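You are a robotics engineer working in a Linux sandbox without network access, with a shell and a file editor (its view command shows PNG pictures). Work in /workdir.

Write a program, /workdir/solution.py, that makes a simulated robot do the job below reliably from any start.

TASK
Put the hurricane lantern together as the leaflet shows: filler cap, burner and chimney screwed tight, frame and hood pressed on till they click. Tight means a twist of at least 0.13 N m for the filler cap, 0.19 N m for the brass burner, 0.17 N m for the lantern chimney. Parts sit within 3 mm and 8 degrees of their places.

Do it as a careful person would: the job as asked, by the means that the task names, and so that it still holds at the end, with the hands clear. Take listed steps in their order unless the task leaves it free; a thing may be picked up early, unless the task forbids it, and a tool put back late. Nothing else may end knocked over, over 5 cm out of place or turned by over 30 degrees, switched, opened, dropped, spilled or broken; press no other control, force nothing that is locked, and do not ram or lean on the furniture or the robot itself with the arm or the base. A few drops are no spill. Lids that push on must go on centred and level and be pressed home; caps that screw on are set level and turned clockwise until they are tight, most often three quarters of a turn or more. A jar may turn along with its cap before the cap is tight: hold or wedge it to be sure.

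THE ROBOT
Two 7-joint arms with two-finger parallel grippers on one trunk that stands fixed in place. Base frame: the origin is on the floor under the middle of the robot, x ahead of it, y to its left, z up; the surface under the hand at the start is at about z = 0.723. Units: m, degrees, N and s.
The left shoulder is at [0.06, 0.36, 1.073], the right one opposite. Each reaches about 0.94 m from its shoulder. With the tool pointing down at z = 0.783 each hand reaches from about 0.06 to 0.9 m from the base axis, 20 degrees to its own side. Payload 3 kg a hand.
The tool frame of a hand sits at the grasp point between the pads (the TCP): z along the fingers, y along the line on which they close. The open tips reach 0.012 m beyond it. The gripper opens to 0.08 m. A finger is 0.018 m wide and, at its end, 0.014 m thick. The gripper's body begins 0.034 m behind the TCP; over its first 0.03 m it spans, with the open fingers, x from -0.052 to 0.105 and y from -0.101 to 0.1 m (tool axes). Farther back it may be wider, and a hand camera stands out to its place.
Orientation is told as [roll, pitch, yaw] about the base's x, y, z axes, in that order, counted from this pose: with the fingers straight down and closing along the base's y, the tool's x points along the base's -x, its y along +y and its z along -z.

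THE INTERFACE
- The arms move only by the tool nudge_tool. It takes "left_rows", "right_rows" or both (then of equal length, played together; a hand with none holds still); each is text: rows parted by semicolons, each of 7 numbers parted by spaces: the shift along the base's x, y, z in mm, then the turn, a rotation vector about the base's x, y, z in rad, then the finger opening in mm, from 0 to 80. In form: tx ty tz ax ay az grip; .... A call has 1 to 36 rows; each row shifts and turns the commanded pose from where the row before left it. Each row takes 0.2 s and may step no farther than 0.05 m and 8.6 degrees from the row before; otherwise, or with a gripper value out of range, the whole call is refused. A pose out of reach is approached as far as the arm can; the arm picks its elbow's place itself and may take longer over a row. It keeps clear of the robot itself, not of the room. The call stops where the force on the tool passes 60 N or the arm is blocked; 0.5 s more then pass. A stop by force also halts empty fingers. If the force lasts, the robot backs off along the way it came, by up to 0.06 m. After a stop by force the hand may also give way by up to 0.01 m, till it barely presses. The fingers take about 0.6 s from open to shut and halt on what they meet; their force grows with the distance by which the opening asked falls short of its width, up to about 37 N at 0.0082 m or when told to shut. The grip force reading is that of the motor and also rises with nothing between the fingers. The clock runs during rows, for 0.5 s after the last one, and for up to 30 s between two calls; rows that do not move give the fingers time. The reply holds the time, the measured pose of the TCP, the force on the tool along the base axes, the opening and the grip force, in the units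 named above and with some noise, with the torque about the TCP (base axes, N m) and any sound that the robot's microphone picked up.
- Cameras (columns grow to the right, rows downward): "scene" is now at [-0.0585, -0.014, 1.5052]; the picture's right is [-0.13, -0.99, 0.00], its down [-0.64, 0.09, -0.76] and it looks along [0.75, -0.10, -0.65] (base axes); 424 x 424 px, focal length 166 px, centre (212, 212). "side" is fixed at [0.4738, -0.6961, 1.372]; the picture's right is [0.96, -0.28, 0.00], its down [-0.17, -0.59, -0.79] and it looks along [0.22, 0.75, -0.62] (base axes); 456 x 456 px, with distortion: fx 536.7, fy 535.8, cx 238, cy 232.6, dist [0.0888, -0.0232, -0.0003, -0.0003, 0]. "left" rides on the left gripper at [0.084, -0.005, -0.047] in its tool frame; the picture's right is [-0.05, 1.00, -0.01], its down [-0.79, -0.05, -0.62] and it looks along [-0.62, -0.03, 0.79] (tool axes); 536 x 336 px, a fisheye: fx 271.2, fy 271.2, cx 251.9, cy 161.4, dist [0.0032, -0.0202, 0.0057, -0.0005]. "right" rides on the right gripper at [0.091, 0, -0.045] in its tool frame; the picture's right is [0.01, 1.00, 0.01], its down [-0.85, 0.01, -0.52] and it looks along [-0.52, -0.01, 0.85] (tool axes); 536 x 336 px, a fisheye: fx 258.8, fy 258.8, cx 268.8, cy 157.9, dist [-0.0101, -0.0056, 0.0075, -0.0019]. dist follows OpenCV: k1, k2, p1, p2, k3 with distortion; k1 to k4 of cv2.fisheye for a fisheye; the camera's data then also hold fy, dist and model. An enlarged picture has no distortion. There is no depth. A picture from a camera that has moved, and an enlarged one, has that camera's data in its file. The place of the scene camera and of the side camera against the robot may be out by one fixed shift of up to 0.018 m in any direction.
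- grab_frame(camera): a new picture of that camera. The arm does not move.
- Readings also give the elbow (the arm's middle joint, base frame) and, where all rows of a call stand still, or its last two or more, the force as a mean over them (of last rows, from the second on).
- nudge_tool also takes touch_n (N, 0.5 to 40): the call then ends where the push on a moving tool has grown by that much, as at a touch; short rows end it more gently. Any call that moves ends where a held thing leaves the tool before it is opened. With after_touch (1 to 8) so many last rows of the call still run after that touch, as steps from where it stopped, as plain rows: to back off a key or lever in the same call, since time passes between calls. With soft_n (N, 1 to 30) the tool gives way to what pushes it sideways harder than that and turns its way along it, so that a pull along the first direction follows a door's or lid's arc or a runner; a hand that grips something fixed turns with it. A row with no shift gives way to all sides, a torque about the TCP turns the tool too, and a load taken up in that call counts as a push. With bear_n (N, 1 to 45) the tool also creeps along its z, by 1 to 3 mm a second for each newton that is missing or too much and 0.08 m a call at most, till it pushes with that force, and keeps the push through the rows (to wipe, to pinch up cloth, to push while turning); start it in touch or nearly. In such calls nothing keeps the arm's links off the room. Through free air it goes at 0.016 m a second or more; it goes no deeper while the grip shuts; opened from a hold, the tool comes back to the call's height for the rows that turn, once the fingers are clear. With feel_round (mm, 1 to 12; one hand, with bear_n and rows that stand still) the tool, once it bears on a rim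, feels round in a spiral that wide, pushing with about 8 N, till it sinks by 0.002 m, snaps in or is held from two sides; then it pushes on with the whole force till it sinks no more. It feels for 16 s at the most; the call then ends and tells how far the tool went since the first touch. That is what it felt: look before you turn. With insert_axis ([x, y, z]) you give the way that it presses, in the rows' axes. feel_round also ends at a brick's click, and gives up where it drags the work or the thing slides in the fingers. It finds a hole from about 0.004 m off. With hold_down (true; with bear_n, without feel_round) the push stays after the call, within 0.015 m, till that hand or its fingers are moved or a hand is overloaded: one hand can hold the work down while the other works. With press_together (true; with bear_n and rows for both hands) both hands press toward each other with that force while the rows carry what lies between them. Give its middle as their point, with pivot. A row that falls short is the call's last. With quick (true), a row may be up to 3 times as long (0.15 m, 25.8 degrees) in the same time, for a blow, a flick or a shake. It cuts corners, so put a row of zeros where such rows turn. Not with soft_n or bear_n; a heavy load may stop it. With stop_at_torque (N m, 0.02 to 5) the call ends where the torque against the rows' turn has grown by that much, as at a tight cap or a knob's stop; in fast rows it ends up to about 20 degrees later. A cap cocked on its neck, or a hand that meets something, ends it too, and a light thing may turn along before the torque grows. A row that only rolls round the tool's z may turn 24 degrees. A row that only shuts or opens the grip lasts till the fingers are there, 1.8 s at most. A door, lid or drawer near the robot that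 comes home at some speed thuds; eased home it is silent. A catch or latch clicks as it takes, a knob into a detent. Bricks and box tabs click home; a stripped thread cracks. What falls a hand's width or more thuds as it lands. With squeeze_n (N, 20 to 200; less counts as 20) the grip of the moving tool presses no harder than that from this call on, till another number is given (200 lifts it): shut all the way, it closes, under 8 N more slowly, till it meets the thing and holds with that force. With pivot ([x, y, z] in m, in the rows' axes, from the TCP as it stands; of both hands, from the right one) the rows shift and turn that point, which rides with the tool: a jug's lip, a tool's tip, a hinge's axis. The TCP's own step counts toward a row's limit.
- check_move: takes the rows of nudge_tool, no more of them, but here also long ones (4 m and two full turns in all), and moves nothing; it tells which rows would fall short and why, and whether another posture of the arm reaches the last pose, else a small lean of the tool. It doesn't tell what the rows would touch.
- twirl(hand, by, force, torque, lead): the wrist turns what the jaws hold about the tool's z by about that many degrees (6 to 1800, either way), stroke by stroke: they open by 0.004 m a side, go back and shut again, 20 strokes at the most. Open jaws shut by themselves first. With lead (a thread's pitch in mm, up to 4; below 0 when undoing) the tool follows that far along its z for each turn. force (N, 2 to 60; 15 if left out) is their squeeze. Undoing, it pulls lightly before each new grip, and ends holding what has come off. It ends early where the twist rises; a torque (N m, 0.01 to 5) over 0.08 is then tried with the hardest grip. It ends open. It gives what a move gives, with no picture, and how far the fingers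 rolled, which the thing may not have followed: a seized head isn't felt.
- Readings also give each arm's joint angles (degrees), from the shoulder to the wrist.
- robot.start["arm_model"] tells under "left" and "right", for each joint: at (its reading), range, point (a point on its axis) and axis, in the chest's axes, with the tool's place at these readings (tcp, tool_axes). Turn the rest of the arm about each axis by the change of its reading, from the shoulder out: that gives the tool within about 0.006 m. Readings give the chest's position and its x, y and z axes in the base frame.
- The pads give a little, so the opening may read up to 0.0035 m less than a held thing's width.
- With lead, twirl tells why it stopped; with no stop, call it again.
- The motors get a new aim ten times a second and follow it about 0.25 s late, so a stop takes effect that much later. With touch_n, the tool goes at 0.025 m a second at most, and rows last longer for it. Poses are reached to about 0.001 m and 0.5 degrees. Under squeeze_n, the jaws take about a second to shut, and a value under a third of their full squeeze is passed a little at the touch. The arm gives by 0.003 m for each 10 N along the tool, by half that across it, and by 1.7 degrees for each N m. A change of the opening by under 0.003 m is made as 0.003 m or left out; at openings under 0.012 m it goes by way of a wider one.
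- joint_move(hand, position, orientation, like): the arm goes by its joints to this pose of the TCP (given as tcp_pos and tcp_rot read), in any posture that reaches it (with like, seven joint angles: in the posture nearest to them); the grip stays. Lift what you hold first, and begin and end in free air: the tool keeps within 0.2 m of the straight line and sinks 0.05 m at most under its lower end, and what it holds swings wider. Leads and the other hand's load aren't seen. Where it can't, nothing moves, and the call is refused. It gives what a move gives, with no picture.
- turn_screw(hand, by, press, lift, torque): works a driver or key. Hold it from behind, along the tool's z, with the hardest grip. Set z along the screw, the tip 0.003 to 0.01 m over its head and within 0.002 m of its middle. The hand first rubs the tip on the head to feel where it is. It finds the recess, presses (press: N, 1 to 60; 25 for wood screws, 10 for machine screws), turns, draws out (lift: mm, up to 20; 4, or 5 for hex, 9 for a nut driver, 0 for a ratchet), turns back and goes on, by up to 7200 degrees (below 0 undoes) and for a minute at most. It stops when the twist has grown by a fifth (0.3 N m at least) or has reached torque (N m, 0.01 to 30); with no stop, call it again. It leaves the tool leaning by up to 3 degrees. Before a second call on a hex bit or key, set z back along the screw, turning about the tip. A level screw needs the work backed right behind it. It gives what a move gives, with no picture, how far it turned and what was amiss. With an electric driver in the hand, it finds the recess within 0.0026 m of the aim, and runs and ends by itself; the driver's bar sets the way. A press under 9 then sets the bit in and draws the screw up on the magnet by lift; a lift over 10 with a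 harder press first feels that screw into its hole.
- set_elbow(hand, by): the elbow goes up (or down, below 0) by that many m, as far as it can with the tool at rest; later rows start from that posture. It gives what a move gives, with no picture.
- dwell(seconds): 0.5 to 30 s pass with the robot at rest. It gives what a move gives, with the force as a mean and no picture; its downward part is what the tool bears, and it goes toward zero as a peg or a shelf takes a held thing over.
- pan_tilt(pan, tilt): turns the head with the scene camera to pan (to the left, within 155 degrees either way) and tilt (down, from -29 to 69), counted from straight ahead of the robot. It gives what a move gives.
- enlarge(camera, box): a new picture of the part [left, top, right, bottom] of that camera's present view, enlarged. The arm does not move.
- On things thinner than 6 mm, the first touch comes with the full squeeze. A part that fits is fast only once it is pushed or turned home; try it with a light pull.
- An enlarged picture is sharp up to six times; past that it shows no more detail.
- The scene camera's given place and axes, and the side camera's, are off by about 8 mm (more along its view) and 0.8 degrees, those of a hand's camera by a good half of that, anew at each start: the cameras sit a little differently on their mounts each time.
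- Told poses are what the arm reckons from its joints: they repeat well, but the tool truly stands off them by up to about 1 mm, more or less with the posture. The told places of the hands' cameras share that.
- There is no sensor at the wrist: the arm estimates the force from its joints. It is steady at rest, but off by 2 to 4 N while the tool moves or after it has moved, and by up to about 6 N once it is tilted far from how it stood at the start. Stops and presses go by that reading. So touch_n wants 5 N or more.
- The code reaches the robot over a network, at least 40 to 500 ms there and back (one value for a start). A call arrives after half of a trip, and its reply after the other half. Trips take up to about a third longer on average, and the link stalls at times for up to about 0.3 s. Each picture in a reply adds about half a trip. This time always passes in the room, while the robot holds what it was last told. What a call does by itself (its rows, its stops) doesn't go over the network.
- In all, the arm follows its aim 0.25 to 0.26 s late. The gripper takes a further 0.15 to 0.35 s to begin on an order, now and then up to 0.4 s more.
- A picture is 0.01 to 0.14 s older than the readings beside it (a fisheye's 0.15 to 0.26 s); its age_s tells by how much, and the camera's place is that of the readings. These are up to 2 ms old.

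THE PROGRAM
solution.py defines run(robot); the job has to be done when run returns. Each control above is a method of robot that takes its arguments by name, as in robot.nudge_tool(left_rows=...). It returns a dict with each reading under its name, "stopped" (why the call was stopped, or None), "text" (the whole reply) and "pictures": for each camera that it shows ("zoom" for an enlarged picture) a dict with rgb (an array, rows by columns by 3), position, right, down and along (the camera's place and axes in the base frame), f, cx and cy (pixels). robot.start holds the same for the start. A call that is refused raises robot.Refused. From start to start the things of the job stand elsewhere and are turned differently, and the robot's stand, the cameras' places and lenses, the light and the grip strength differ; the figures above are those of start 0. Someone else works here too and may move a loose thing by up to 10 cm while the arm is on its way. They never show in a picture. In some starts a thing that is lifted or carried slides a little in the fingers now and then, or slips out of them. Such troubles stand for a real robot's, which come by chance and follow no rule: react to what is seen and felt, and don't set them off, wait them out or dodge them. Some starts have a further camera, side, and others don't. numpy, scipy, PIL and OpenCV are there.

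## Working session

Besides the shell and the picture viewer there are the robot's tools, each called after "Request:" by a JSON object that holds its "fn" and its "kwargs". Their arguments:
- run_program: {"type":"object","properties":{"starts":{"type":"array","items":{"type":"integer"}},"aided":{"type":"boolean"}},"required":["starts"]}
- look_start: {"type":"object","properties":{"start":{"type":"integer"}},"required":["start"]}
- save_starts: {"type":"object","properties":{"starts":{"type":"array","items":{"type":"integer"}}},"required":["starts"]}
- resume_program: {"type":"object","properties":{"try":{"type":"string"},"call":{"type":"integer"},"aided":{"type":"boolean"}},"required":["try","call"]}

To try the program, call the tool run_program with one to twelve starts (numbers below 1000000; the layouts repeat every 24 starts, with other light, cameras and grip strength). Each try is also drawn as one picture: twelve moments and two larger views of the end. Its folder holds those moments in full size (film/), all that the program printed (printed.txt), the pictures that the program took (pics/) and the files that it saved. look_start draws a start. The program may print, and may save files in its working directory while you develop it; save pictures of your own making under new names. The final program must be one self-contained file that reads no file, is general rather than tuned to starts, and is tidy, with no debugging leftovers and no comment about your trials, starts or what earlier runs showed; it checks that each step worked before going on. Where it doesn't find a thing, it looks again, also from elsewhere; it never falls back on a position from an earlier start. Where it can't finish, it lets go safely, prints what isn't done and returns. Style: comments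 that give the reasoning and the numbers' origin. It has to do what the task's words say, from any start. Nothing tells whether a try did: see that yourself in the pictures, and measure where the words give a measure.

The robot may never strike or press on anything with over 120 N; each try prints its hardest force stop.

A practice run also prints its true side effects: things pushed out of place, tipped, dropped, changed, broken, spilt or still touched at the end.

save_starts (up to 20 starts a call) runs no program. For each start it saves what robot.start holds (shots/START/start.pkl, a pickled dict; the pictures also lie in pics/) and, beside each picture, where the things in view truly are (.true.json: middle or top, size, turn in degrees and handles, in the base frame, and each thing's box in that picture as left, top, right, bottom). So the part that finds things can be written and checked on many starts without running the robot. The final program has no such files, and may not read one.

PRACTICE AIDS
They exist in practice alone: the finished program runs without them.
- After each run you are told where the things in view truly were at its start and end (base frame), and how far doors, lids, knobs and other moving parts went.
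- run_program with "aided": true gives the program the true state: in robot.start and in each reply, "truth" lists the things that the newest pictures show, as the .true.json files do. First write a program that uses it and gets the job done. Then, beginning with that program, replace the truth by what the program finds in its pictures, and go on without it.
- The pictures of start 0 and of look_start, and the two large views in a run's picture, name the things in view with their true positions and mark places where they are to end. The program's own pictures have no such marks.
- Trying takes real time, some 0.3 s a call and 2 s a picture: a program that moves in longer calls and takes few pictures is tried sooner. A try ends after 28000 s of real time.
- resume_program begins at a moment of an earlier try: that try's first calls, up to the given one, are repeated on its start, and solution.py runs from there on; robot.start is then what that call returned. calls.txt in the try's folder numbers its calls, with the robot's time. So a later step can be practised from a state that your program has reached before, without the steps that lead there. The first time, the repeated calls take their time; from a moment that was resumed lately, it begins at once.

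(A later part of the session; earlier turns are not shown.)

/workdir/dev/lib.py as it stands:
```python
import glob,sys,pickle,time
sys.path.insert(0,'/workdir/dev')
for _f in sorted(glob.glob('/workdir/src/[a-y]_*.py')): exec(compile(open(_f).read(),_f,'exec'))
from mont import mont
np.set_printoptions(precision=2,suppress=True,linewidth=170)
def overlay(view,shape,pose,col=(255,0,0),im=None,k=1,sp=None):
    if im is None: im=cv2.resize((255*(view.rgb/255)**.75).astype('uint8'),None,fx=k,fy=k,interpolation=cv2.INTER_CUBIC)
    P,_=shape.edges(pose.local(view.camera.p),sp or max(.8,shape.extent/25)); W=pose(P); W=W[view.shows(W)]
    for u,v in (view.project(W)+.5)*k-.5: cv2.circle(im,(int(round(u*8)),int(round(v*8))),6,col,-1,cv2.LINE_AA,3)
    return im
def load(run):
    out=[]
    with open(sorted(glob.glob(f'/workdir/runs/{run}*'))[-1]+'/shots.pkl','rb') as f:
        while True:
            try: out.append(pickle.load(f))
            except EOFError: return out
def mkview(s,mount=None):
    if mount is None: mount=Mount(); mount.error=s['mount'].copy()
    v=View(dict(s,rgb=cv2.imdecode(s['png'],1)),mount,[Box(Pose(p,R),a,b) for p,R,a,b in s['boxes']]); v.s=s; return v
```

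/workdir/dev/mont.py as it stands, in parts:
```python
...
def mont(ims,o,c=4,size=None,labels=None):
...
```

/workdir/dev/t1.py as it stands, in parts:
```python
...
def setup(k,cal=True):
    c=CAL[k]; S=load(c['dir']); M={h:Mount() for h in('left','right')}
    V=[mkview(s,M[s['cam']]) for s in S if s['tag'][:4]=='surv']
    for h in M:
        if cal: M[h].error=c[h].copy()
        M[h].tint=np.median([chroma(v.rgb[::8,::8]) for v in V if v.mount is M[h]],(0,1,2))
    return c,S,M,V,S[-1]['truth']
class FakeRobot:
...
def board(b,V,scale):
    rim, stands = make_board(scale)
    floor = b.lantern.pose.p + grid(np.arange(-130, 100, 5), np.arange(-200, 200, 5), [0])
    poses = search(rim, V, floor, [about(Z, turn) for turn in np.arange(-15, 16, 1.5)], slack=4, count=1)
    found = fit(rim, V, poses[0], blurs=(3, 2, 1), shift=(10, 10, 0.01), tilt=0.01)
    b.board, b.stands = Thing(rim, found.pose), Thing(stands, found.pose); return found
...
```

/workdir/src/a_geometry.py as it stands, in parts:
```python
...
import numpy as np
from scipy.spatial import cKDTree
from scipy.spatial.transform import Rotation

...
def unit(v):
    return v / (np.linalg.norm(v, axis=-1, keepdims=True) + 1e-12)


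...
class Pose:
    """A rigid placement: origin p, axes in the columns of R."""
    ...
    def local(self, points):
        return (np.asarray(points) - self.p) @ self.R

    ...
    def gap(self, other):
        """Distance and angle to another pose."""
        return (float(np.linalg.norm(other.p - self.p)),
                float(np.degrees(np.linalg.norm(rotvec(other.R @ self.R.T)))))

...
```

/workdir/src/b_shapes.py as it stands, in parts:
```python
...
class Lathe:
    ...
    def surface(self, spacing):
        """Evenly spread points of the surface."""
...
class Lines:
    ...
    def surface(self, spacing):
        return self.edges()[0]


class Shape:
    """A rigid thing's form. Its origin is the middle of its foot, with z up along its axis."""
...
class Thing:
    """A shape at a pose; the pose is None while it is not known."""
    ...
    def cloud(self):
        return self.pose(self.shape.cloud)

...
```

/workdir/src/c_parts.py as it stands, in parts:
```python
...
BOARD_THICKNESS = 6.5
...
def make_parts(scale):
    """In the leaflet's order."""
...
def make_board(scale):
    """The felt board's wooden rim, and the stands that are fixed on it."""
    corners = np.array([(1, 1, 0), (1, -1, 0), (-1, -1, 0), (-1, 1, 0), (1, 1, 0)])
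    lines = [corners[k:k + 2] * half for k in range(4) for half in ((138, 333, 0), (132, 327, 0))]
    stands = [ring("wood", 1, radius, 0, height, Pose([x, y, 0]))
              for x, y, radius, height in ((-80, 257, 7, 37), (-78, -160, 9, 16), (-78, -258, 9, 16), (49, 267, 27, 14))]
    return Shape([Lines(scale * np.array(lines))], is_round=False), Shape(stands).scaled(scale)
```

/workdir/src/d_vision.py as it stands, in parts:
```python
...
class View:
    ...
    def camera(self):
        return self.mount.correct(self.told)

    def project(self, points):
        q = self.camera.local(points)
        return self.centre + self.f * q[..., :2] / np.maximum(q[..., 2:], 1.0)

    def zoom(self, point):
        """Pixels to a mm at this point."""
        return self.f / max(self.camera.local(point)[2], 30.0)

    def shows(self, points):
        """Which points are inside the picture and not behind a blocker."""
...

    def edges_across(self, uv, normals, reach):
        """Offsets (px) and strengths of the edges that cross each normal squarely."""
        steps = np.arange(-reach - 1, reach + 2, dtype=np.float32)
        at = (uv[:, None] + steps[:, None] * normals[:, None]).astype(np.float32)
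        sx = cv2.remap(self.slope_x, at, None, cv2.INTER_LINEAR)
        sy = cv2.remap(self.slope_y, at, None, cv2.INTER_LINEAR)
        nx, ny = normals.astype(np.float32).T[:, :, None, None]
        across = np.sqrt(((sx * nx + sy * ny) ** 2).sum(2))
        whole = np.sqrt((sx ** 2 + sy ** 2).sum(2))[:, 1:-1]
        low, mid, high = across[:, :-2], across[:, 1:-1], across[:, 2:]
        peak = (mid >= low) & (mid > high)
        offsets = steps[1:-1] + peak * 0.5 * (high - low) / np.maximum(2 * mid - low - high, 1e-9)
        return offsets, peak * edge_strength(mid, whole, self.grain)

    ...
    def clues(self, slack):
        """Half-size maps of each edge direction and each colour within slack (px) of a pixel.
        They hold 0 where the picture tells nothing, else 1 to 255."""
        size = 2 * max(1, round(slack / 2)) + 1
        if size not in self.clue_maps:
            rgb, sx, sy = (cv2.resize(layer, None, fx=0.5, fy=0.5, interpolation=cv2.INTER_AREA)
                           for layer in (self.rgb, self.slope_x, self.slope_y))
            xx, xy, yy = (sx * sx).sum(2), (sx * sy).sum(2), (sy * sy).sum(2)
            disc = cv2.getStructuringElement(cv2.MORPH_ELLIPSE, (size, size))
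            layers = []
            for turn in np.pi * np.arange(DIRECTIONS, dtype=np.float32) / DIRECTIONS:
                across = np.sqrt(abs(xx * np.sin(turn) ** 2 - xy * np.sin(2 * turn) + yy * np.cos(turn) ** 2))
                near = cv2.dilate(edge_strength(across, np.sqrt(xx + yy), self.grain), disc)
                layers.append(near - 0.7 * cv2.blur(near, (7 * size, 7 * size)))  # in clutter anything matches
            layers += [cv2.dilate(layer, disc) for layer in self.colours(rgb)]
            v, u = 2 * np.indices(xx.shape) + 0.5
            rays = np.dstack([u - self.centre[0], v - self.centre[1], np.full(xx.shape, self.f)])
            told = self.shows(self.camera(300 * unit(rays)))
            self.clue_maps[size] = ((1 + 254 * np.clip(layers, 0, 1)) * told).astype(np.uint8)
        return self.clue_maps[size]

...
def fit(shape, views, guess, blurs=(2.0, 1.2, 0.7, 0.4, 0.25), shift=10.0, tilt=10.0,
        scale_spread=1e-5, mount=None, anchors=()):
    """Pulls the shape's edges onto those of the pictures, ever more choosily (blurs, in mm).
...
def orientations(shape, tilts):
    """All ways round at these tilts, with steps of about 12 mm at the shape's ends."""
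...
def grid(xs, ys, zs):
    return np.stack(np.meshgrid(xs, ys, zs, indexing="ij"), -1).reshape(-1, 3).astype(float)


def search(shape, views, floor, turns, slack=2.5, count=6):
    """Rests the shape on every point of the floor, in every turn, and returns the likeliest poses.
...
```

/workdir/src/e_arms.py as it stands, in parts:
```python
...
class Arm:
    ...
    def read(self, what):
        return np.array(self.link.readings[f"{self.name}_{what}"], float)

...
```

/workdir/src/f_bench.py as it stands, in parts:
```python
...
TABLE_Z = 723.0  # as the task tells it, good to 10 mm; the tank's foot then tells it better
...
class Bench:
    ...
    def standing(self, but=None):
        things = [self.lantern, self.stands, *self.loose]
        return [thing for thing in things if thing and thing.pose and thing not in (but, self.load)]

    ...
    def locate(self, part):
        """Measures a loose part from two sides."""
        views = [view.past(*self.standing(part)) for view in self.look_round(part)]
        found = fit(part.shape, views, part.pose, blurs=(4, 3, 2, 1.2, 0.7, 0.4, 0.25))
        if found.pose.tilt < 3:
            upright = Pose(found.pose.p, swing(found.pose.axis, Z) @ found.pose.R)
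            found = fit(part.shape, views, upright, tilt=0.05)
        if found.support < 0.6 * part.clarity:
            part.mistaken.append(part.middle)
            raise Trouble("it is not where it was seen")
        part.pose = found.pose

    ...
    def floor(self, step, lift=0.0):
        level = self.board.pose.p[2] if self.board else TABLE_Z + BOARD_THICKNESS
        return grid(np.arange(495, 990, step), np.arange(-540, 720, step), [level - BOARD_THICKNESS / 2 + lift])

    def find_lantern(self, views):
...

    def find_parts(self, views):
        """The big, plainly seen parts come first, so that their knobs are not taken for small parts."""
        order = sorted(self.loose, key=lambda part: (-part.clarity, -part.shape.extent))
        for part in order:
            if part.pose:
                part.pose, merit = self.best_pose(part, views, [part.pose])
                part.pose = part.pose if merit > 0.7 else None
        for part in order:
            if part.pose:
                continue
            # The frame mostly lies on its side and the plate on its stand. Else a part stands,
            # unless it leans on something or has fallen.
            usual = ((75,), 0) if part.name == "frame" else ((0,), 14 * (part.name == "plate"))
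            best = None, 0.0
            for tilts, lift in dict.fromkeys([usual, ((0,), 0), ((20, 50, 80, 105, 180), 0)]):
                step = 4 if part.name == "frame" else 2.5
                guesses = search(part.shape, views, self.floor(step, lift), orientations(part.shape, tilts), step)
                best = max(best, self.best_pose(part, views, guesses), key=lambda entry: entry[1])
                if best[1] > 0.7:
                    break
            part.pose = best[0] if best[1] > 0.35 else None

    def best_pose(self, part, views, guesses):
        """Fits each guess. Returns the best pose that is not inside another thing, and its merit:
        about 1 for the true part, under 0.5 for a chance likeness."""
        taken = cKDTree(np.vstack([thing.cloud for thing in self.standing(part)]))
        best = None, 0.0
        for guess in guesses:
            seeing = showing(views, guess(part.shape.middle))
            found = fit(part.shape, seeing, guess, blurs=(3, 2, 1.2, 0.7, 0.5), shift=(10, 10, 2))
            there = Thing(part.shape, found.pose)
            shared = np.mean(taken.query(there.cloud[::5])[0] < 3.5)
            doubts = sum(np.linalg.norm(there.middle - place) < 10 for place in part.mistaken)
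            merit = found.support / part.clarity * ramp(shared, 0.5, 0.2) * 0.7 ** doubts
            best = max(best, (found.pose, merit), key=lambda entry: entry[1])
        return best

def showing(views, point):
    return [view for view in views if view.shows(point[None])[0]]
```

View /workdir/view/a.png

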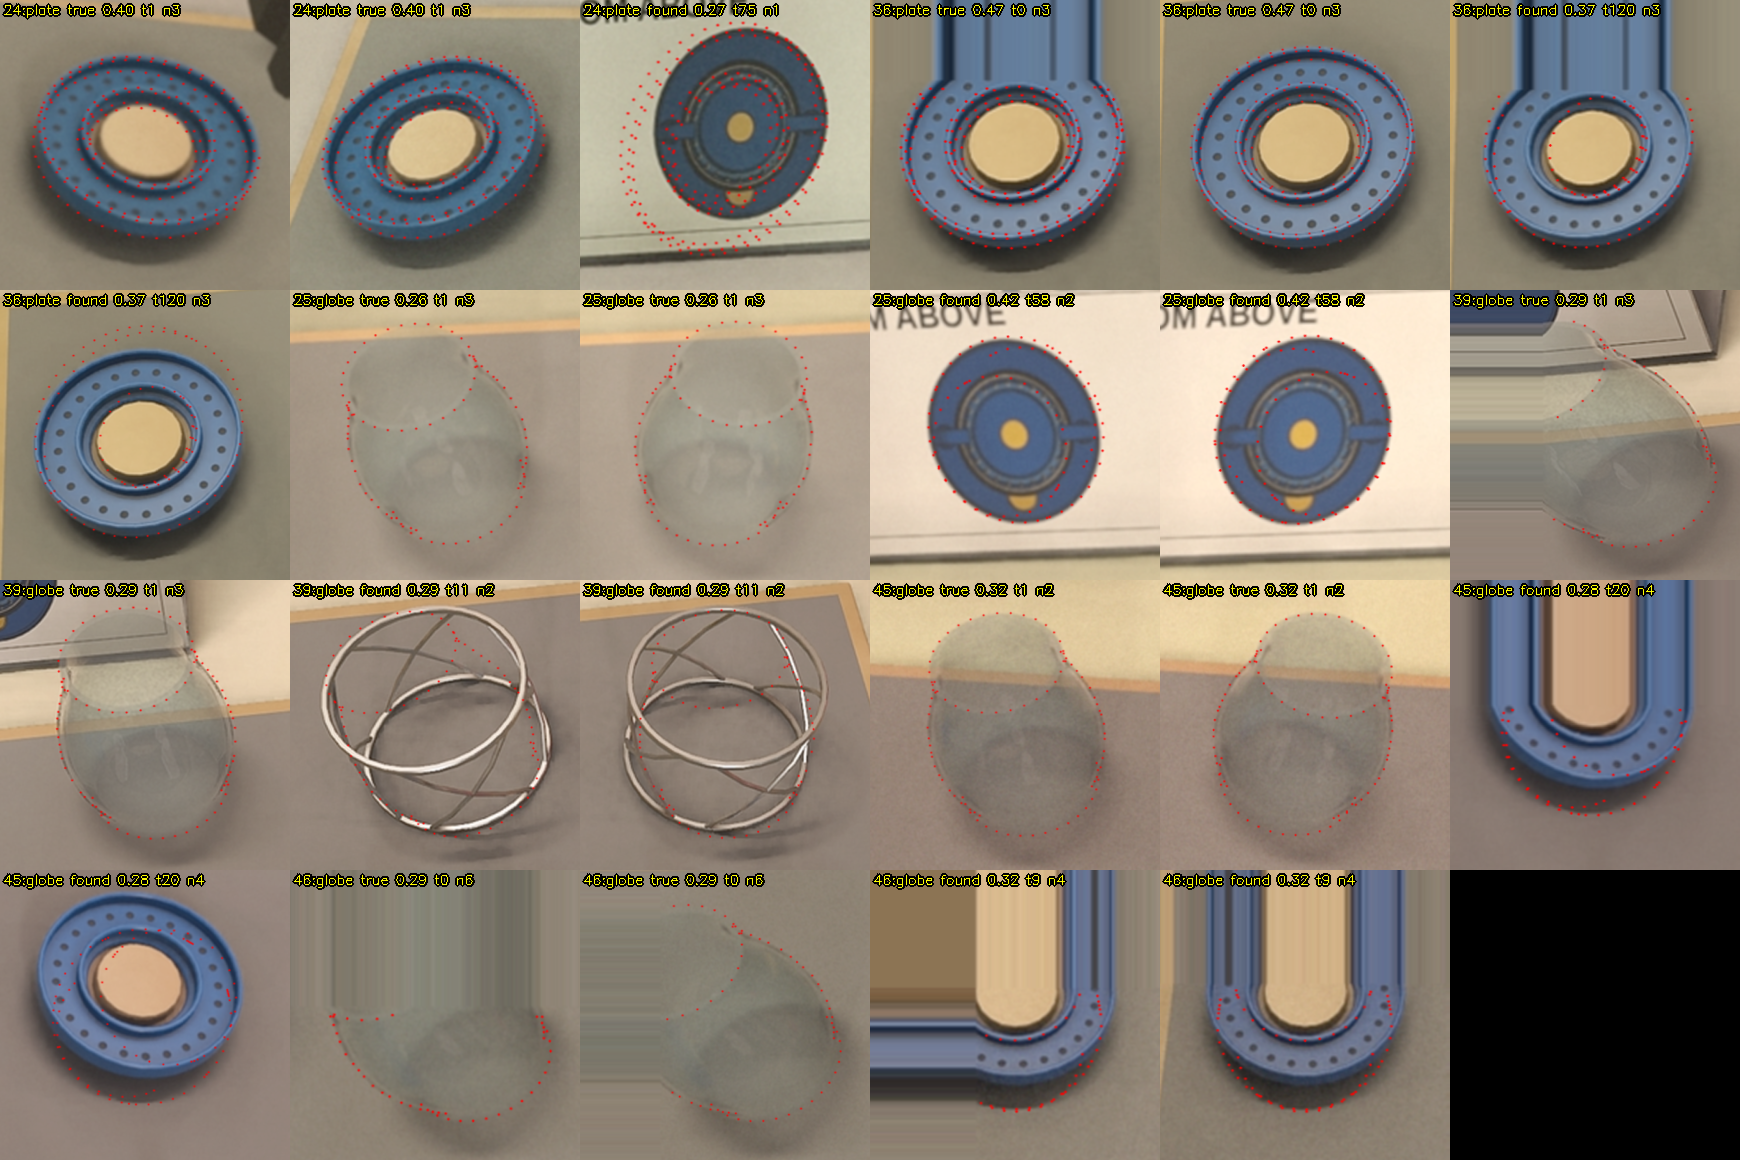

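```bash
cd /workdir && pkill -f t1.py; python3 - <<'EOF'
import re
def sub(f,a,b):
    s=open(f).read(); assert s.count(a)==1,(f,a,s.count(a)); open(f,'w').write(s.replace(a,b))
sub('src/a_geometry.py','from scipy.spatial import cKDTree\n','')
sub('src/d_vision.py','''    def edges_across(self''','''    def erase(self, thing):
        """Wipes out the edges of a thing that has been found, so that they are not taken for another's."""
        mask = np.zeros(self.rgb.shape[:2], np.uint8)
        for body in thing.shape.bodies:
            outline = cv2.convexHull(np.int32(self.project(thing.pose(body.surface(4.0)))))
            cv2.fillConvexPoly(mask, outline, 1)
        mask = cv2.dilate(mask, np.ones((7, 7))) > 0
        self.slope_x[mask] = self.slope_y[mask] = 0
        for maps in self.clue_maps.values():
            maps[:, mask[::2, ::2]] = maps[:, mask[::2, ::2]] > 0

    def edges_across(self''')
sub('src/d_vision.py','''            v, u = 2 * np.indices(xx.shape) + 0.5
            rays = np.dstack([u - self.centre[0], v - self.centre[1], np.full(xx.shape, self.f)])
            told = self.shows(self.camera(300 * unit(rays)))
''','''            v, u = 8 * np.indices(xx[::4, ::4].shape) + 3.5
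            rays = np.dstack([u - self.centre[0], v - self.centre[1], np.full(u.shape, self.f)])
            told = cv2.resize(np.uint8(self.shows(self.camera(300 * unit(rays)))), xx.shape[::-1])
            told[[0, -1]] = told[:, [0, -1]] = 0
''')
sub('src/c_parts.py','(49, 267, 27, 14)','(49, 267, 17, 14)')
s=open('src/f_bench.py').read()
i=s.index('    def find_parts('); j=s.index('def showing')
s=s[:i]+'''    def find_parts(self, views):
        """The big, plainly seen parts come first, so that their knobs are not taken for small parts.
        A merit is about 0.9 for the true part and under 0.5 for a chance likeness."""
        for view in views:
            view.erase(self.lantern)
            view.erase(self.stands)
        for part in sorted(self.loose, key=lambda part: (part.name == "globe", -part.shape.extent)):
            pose, merit = None, 0.35
            for likelihood, guesses in self.guesses(part, views):
                for guess in guesses:
                    seeing = showing(views, guess(part.shape.middle))
                    found = fit(part.shape, seeing, guess, blurs=(3, 2, 1.2, 0.7, 0.5), shift=(10, 10, 2))
                    doubts = sum(found.pose.gap(wrong)[0] < 10 for wrong in part.mistaken)
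                    worth = likelihood * found.support / part.clarity * 0.7 ** doubts
                    if worth > merit:
                        pose, merit = found.pose, worth
                if merit > 0.55:
                    break
            part.pose = pose
            for view in views if pose else ():
                view.erase(part)

    def guesses(self, part, views):
        """Poses to try, the likelier ones first. The frame mostly lies on its side and the plate on
        its stand. Else a part stands, unless it leans on something or has fallen."""
        if part.pose:
            yield 1.0, [part.pose]
        usual = ((75,), 0) if part.name == "frame" else ((0,), 14 * (part.name == "plate"))
        step = 4 if part.name == "frame" else 2.5
        for tilts, lift in dict.fromkeys([usual, ((0,), 0), ((20, 50, 80, 105, 180), 0)]):
            poses = search(part.shape, views, self.floor(step, lift), orientations(part.shape, tilts), step)
            yield 1.0 if len(tilts) == 1 else 0.85, poses


'''+s[j:]
open('src/f_bench.py','w').write(s)
sub('src/f_bench.py','part.mistaken.append(part.middle)','part.mistaken.append(part.pose)')
sub('src/f_bench.py','''        level = self.board.pose.p[2] if self.board else TABLE_Z + BOARD_THICKNESS
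        return grid(np.arange(495, 990, step), np.arange(-540, 720, step), [level - BOARD_THICKNESS / 2 + lift])
''','''        """Points all over the table, short of the leaflet, whose drawings look like parts."""
        level = self.board.pose.p[2] if self.board else TABLE_Z + BOARD_THICKNESS
        points = grid(np.arange(495, 990, step), np.arange(-540, 720, step), [level - BOARD_THICKNESS / 2 + lift])
        if self.board:
            return points[self.board.pose.local(points)[:, 0] < self.board.shape.cloud[:, 0].max() + 30]
        return points
''')
EOF
cat > dev/ed.py <<'EOF'
def sub(f,a,b):
    import glob
    f=glob.glob(f'/workdir/src/{f}_*.py')[0] if len(f)==1 else f
    s=open(f).read(); assert s.count(a)==1,(f,a,s.count(a)); open(f,'w').write(s.replace(a,b))
def between(f,a,b,new):
    import glob
    f=glob.glob(f'/workdir/src/{f}_*.py')[0] if len(f)==1 else f
    s=open(f).read(); assert s.count(a)==1,(f,a,s.count(a)); i=s.index(a); j=s.index(b,i+1) if b else len(s); open(f,'w').write(s[:i]+new+s[j:])
EOF
cd dev; python3 - <<'EOF'
from ed import *
between('t1.py','    bp=b.best_pose','    pickle.dump','''    import lib; rec={}; g0=b.guesses; cur=[]
    def gs(part,views):
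        for l,P in g0(part,views):
            rec.setdefault(part.name,[]).append([]); cur[:]=[part,l]; yield l,P
    def spy(*a,**kw):
        F=fit(*a,**kw); p,l=cur; rec[p.name][-1].append((l*F.support/p.clarity,np.linalg.norm(F.pose(p.shape.middle)-np.array(T[p.name]['centre'])*1000))); return F
    b.guesses=gs; lib.fit=spy; t0=time.time(); b.find_parts(V); o=[]; lib.fit=fit
    for p in b.loose:
        e=np.linalg.norm((p.middle-np.array(T[p.name]['centre'])*1000)) if p.pose else 999
        o.append('%s%s %.0f %s'%('!!!' if e>(14 if p.name=='frame' else 5) else '',p.name[:4],e,'/'.join('%.0f(%.0f)'%(100*max([m for m,d in r if d<25],default=0),100*max([m for m,d in r if d>=25],default=0)) for r in rec[p.name])))
    print('    ',' | '.join(o),'%.0fs'%(time.time()-t0),flush=True)
''')
EOF
export OMP_NUM_THREADS=1; (python3 t1.py $(seq 24 35) > /tmp/a.txt 2>&1 &) ; timeout 560 python3 t1.py $(seq 36 47) > /tmp/b.txt 2>&1; sleep 30; head -1 /tmp/a.txt; cat /tmp/a.txt /tmp/b.txt | sed -e 's/ tank err.*//' | paste - -
```

```text
24 tank err [ 4.27 -2.84 -3.  ] 1.8s board [768.31 -47.34 729.25] -4.2 sup 0.47 3.2s
24	     cap 0 84(37) | burn 1 78(26) | wick 1 80(37) | cone 1 80(21) | plat 1 60(14) | glob 0 95(40) | guar 0 90(29) | fram 1 89(15) | chim 1 103(13) | hood 1 106(40) 20s
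25	     cap 1 86(40) | burn 1 86(34) | wick 2 92(39) | cone 1 76(36) | plat 2 76(23) | glob 0 65(48) | guar 2 85(31) | fram 1 102(19) | chim 1 88(9) | hood 2 96(36) 18s
26	     cap 1 103(39) | burn 1 103(27) | wick 2 97(41) | cone 1 85(32) | !!!plat 6 52(16)/49(19)/33(23) | glob 1 57(40) | guar 1 88(29) | fram 1 89(18) | chim 1 107(15) | hood 1 97(32) 32s
27	     cap 1 95(40) | burn 1 91(26) | wick 1 82(38) | cone 0 97(23) | plat 1 79(25) | glob 1 75(40) | guar 1 78(30) | fram 1 101(18) | chim 1 108(13) | hood 1 112(44) 22s
28	     cap 2 73(43) | burn 2 73(27) | wick 1 103(39) | cone 3 77(22) | plat 3 55(20) | glob 3 81(42) | guar 3 93(46) | fram 1 87(23) | chim 1 81(12) | hood 1 90(38) 21s
29	     cap 2 106(42) | burn 2 97(29) | wick 2 102(29) | cone 2 98(35) | !!!plat 5 55(22)/55(20)/48(26) | glob 1 92(34) | guar 1 84(53) | fram 1 92(20) | chim 2 101(11) | hood 1 105(33) 32s
30	     cap 1 82(38) | burn 0 80(37) | wick 1 79(38) | cone 1 81(21) | plat 1 69(22) | !!!glob 296 54(35)/0(58) | guar 2 77(26) | fram 1 0(16)/87(17) | chim 1 93(8) | hood 1 94(37) 50s
31	     cap 1 102(39) | burn 1 90(27) | wick 1 76(39) | cone 2 91(23) | plat 1 79(21) | glob 1 67(44) | guar 1 87(27) | fram 1 83(15) | chim 0 103(13) | hood 2 98(35) 19s
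32	     cap 1 105(38) | burn 1 90(29) | wick 1 113(43) | cone 1 100(38) | plat 0 82(22) | glob 1 78(53) | guar 2 90(26) | fram 2 90(19) | chim 2 110(15) | hood 0 113(38) 19s
33	     cap 1 84(41) | burn 0 81(31) | wick 1 84(32) | cone 1 87(34) | plat 1 72(16) | glob 0 57(51) | guar 1 77(29) | fram 1 87(17) | chim 0 96(12) | hood 1 97(35) 18s
36	     cap 1 71(40) | burn 2 73(26) | wick 3 84(42) | cone 3 95(39) | !!!plat 7 61(14) | !!!glob 6 99(42) | !!!guar 6 97(57) | fram 2 85(17) | chim 2 87(7) | hood 2 87(38) 16s
37	     cap 2 72(39) | burn 0 81(25) | wick 3 28(37)/51(22) | cone 1 99(23) | !!!plat 6 52(24)/55(22)/47(21) | glob 1 53(47)/33(49) | guar 3 91(43) | fram 1 87(15) | chim 1 82(10) | hood 0 84(37) 55s
38	     cap 1 66(36) | burn 1 98(28) | wick 4 84(40) | cone 3 84(22) | plat 4 56(8) | glob 2 90(30) | guar 2 96(41) | fram 1 97(19) | chim 1 86(6) | hood 1 77(28) 13s
39	     cap 1 94(55) | burn 1 92(29) | wick 1 85(43) | cone 2 84(24) | plat 4 59(26) | glob 5 72(51) | guar 3 108(46) | fram 2 78(17) | chim 1 109(3) | hood 1 113(36) 15s
40	     cap 1 78(38) | burn 2 77(26) | wick 1 86(32) | cone 2 82(28) | !!!plat 5 61(20) | glob 1 79(39) | guar 4 97(59) | fram 1 100(18) | chim 1 77(14) | hood 2 78(29) 16s
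41	     cap 0 88(47) | burn 0 75(24) | wick 1 79(37) | cone 1 90(37) | !!!plat 6 60(16) | glob 2 83(35) | guar 1 89(65) | fram 0 95(23) | chim 1 101(7) | hood 2 111(37) 15s
42	     cap 1 87(39) | burn 1 90(31) | wick 2 91(48) | cone 1 82(26) | plat 5 54(17)/54(17)/46(21) | glob 2 92(43) | guar 1 111(46) | fram 1 94(17) | chim 1 102(6) | hood 0 92(38) 22s
43	     cap 2 85(42) | burn 1 78(25) | wick 4 83(30) | cone 1 68(24) | plat 3 61(26) | glob 2 56(53) | guar 3 84(54) | fram 2 66(22) | chim 1 110(8) | hood 2 81(41) 14s
44	     cap 2 95(35) | burn 1 85(28) | wick 2 96(45) | cone 2 99(32) | !!!plat 6 61(12) | glob 2 100(40) | guar 2 96(47) | fram 2 100(21) | chim 1 93(12) | hood 2 102(32) 14s
45	     cap 2 78(43) | burn 3 61(25) | wick 2 58(39) | cone 1 85(32) | !!!plat 5 58(14) | glob 3 81(38) | guar 4 105(56) | fram 1 80(16) | chim 2 76(8) | hood 2 87(26) 15s
46	     cap 2 72(51) | burn 0 99(32) | wick 1 75(40) | cone 1 89(38) | !!!plat 6 57(15) | glob 3 72(37) | guar 3 109(61) | fram 2 84(23) | chim 3 81(15) | hood 1 86(28) 14s
47	     cap 1 90(40) | burn 0 86(25) | wick 2 87(31) | cone 1 87(31) | !!!plat 7 63(13) | glob 3 98(39) | guar 2 90(58) | fram 1 92(17) | chim 0 97(11) | hood 1 108(33) 15s
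```

```bash
cd /workdir/dev && python3 - <<'EOF'
from ed import *
sub('f','''            view.erase(self.stands)
''','''            view.erase(Thing(Shape(self.stands.shape.bodies[:3]), self.stands.pose))  # the empty ones
''')
sub('c','(49, 267, 17, 14)','(49, 267, 27, 14)')
EOF
cat > t3.py <<'EOF'
from t1 import *
ims=[];lab=[]
for k in map(int,sys.argv[1:]):
    c,S,M,V,T=setup(k); f=pickle.load(open(f'found_{k}.pkl','rb')); b=Bench(FakeRobot(k)); b.lantern,*b.loose=make_parts(c['scale']); b.lantern.pose=Pose(*c['T'])
    rim,st=make_board(c['scale']); b.board=Thing(rim,Pose(*f['board'])); b.stands=Thing(st,b.board.pose)
    for p in b.loose:
        if p.name!='globe': p.pose=Pose(*f['parts'][p.name])
        else: g=p
    for t in b.standing():
        for v in V: v.erase(t)
    sh=g.shape; G=search(sh,V,b.floor(2.5),[np.eye(3)]); R=[]
    for P in G:
        vs=showing(V,P(sh.middle)); R.append((fit(sh,vs,P,blurs=(3,2,1.2,.7,.5),shift=(10,10,2)),vs,fit(sh,vs,P,blurs=(3,2,1.2,.7,.5),shift=(10,10,2),tilt=.1).support))
    for F,vs,s2 in sorted(R,key=lambda r:-r[0].support)[:3]:
        v=vs[0]; u=v.project(F.pose(sh.middle)); h=int(v.zoom(F.pose.p)*(sh.extent+15))
        im=overlay(v,sh,F.pose,k=2,sp=5); im=cv2.getRectSubPix(im,(4*h,4*h),tuple(2*u)); ims.append(im[::-1,::-1]); lab.append(f'{k} {F.support:.2f} {s2:.2f} t{F.pose.tilt:.0f} n{len(vs)} g{v.grain:.4f}')
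mont(ims,'a.png',6,size=290,labels=lab)
EOF
python3 t3.py 33 43 37 30 32 25
```

```text
(no output)
```

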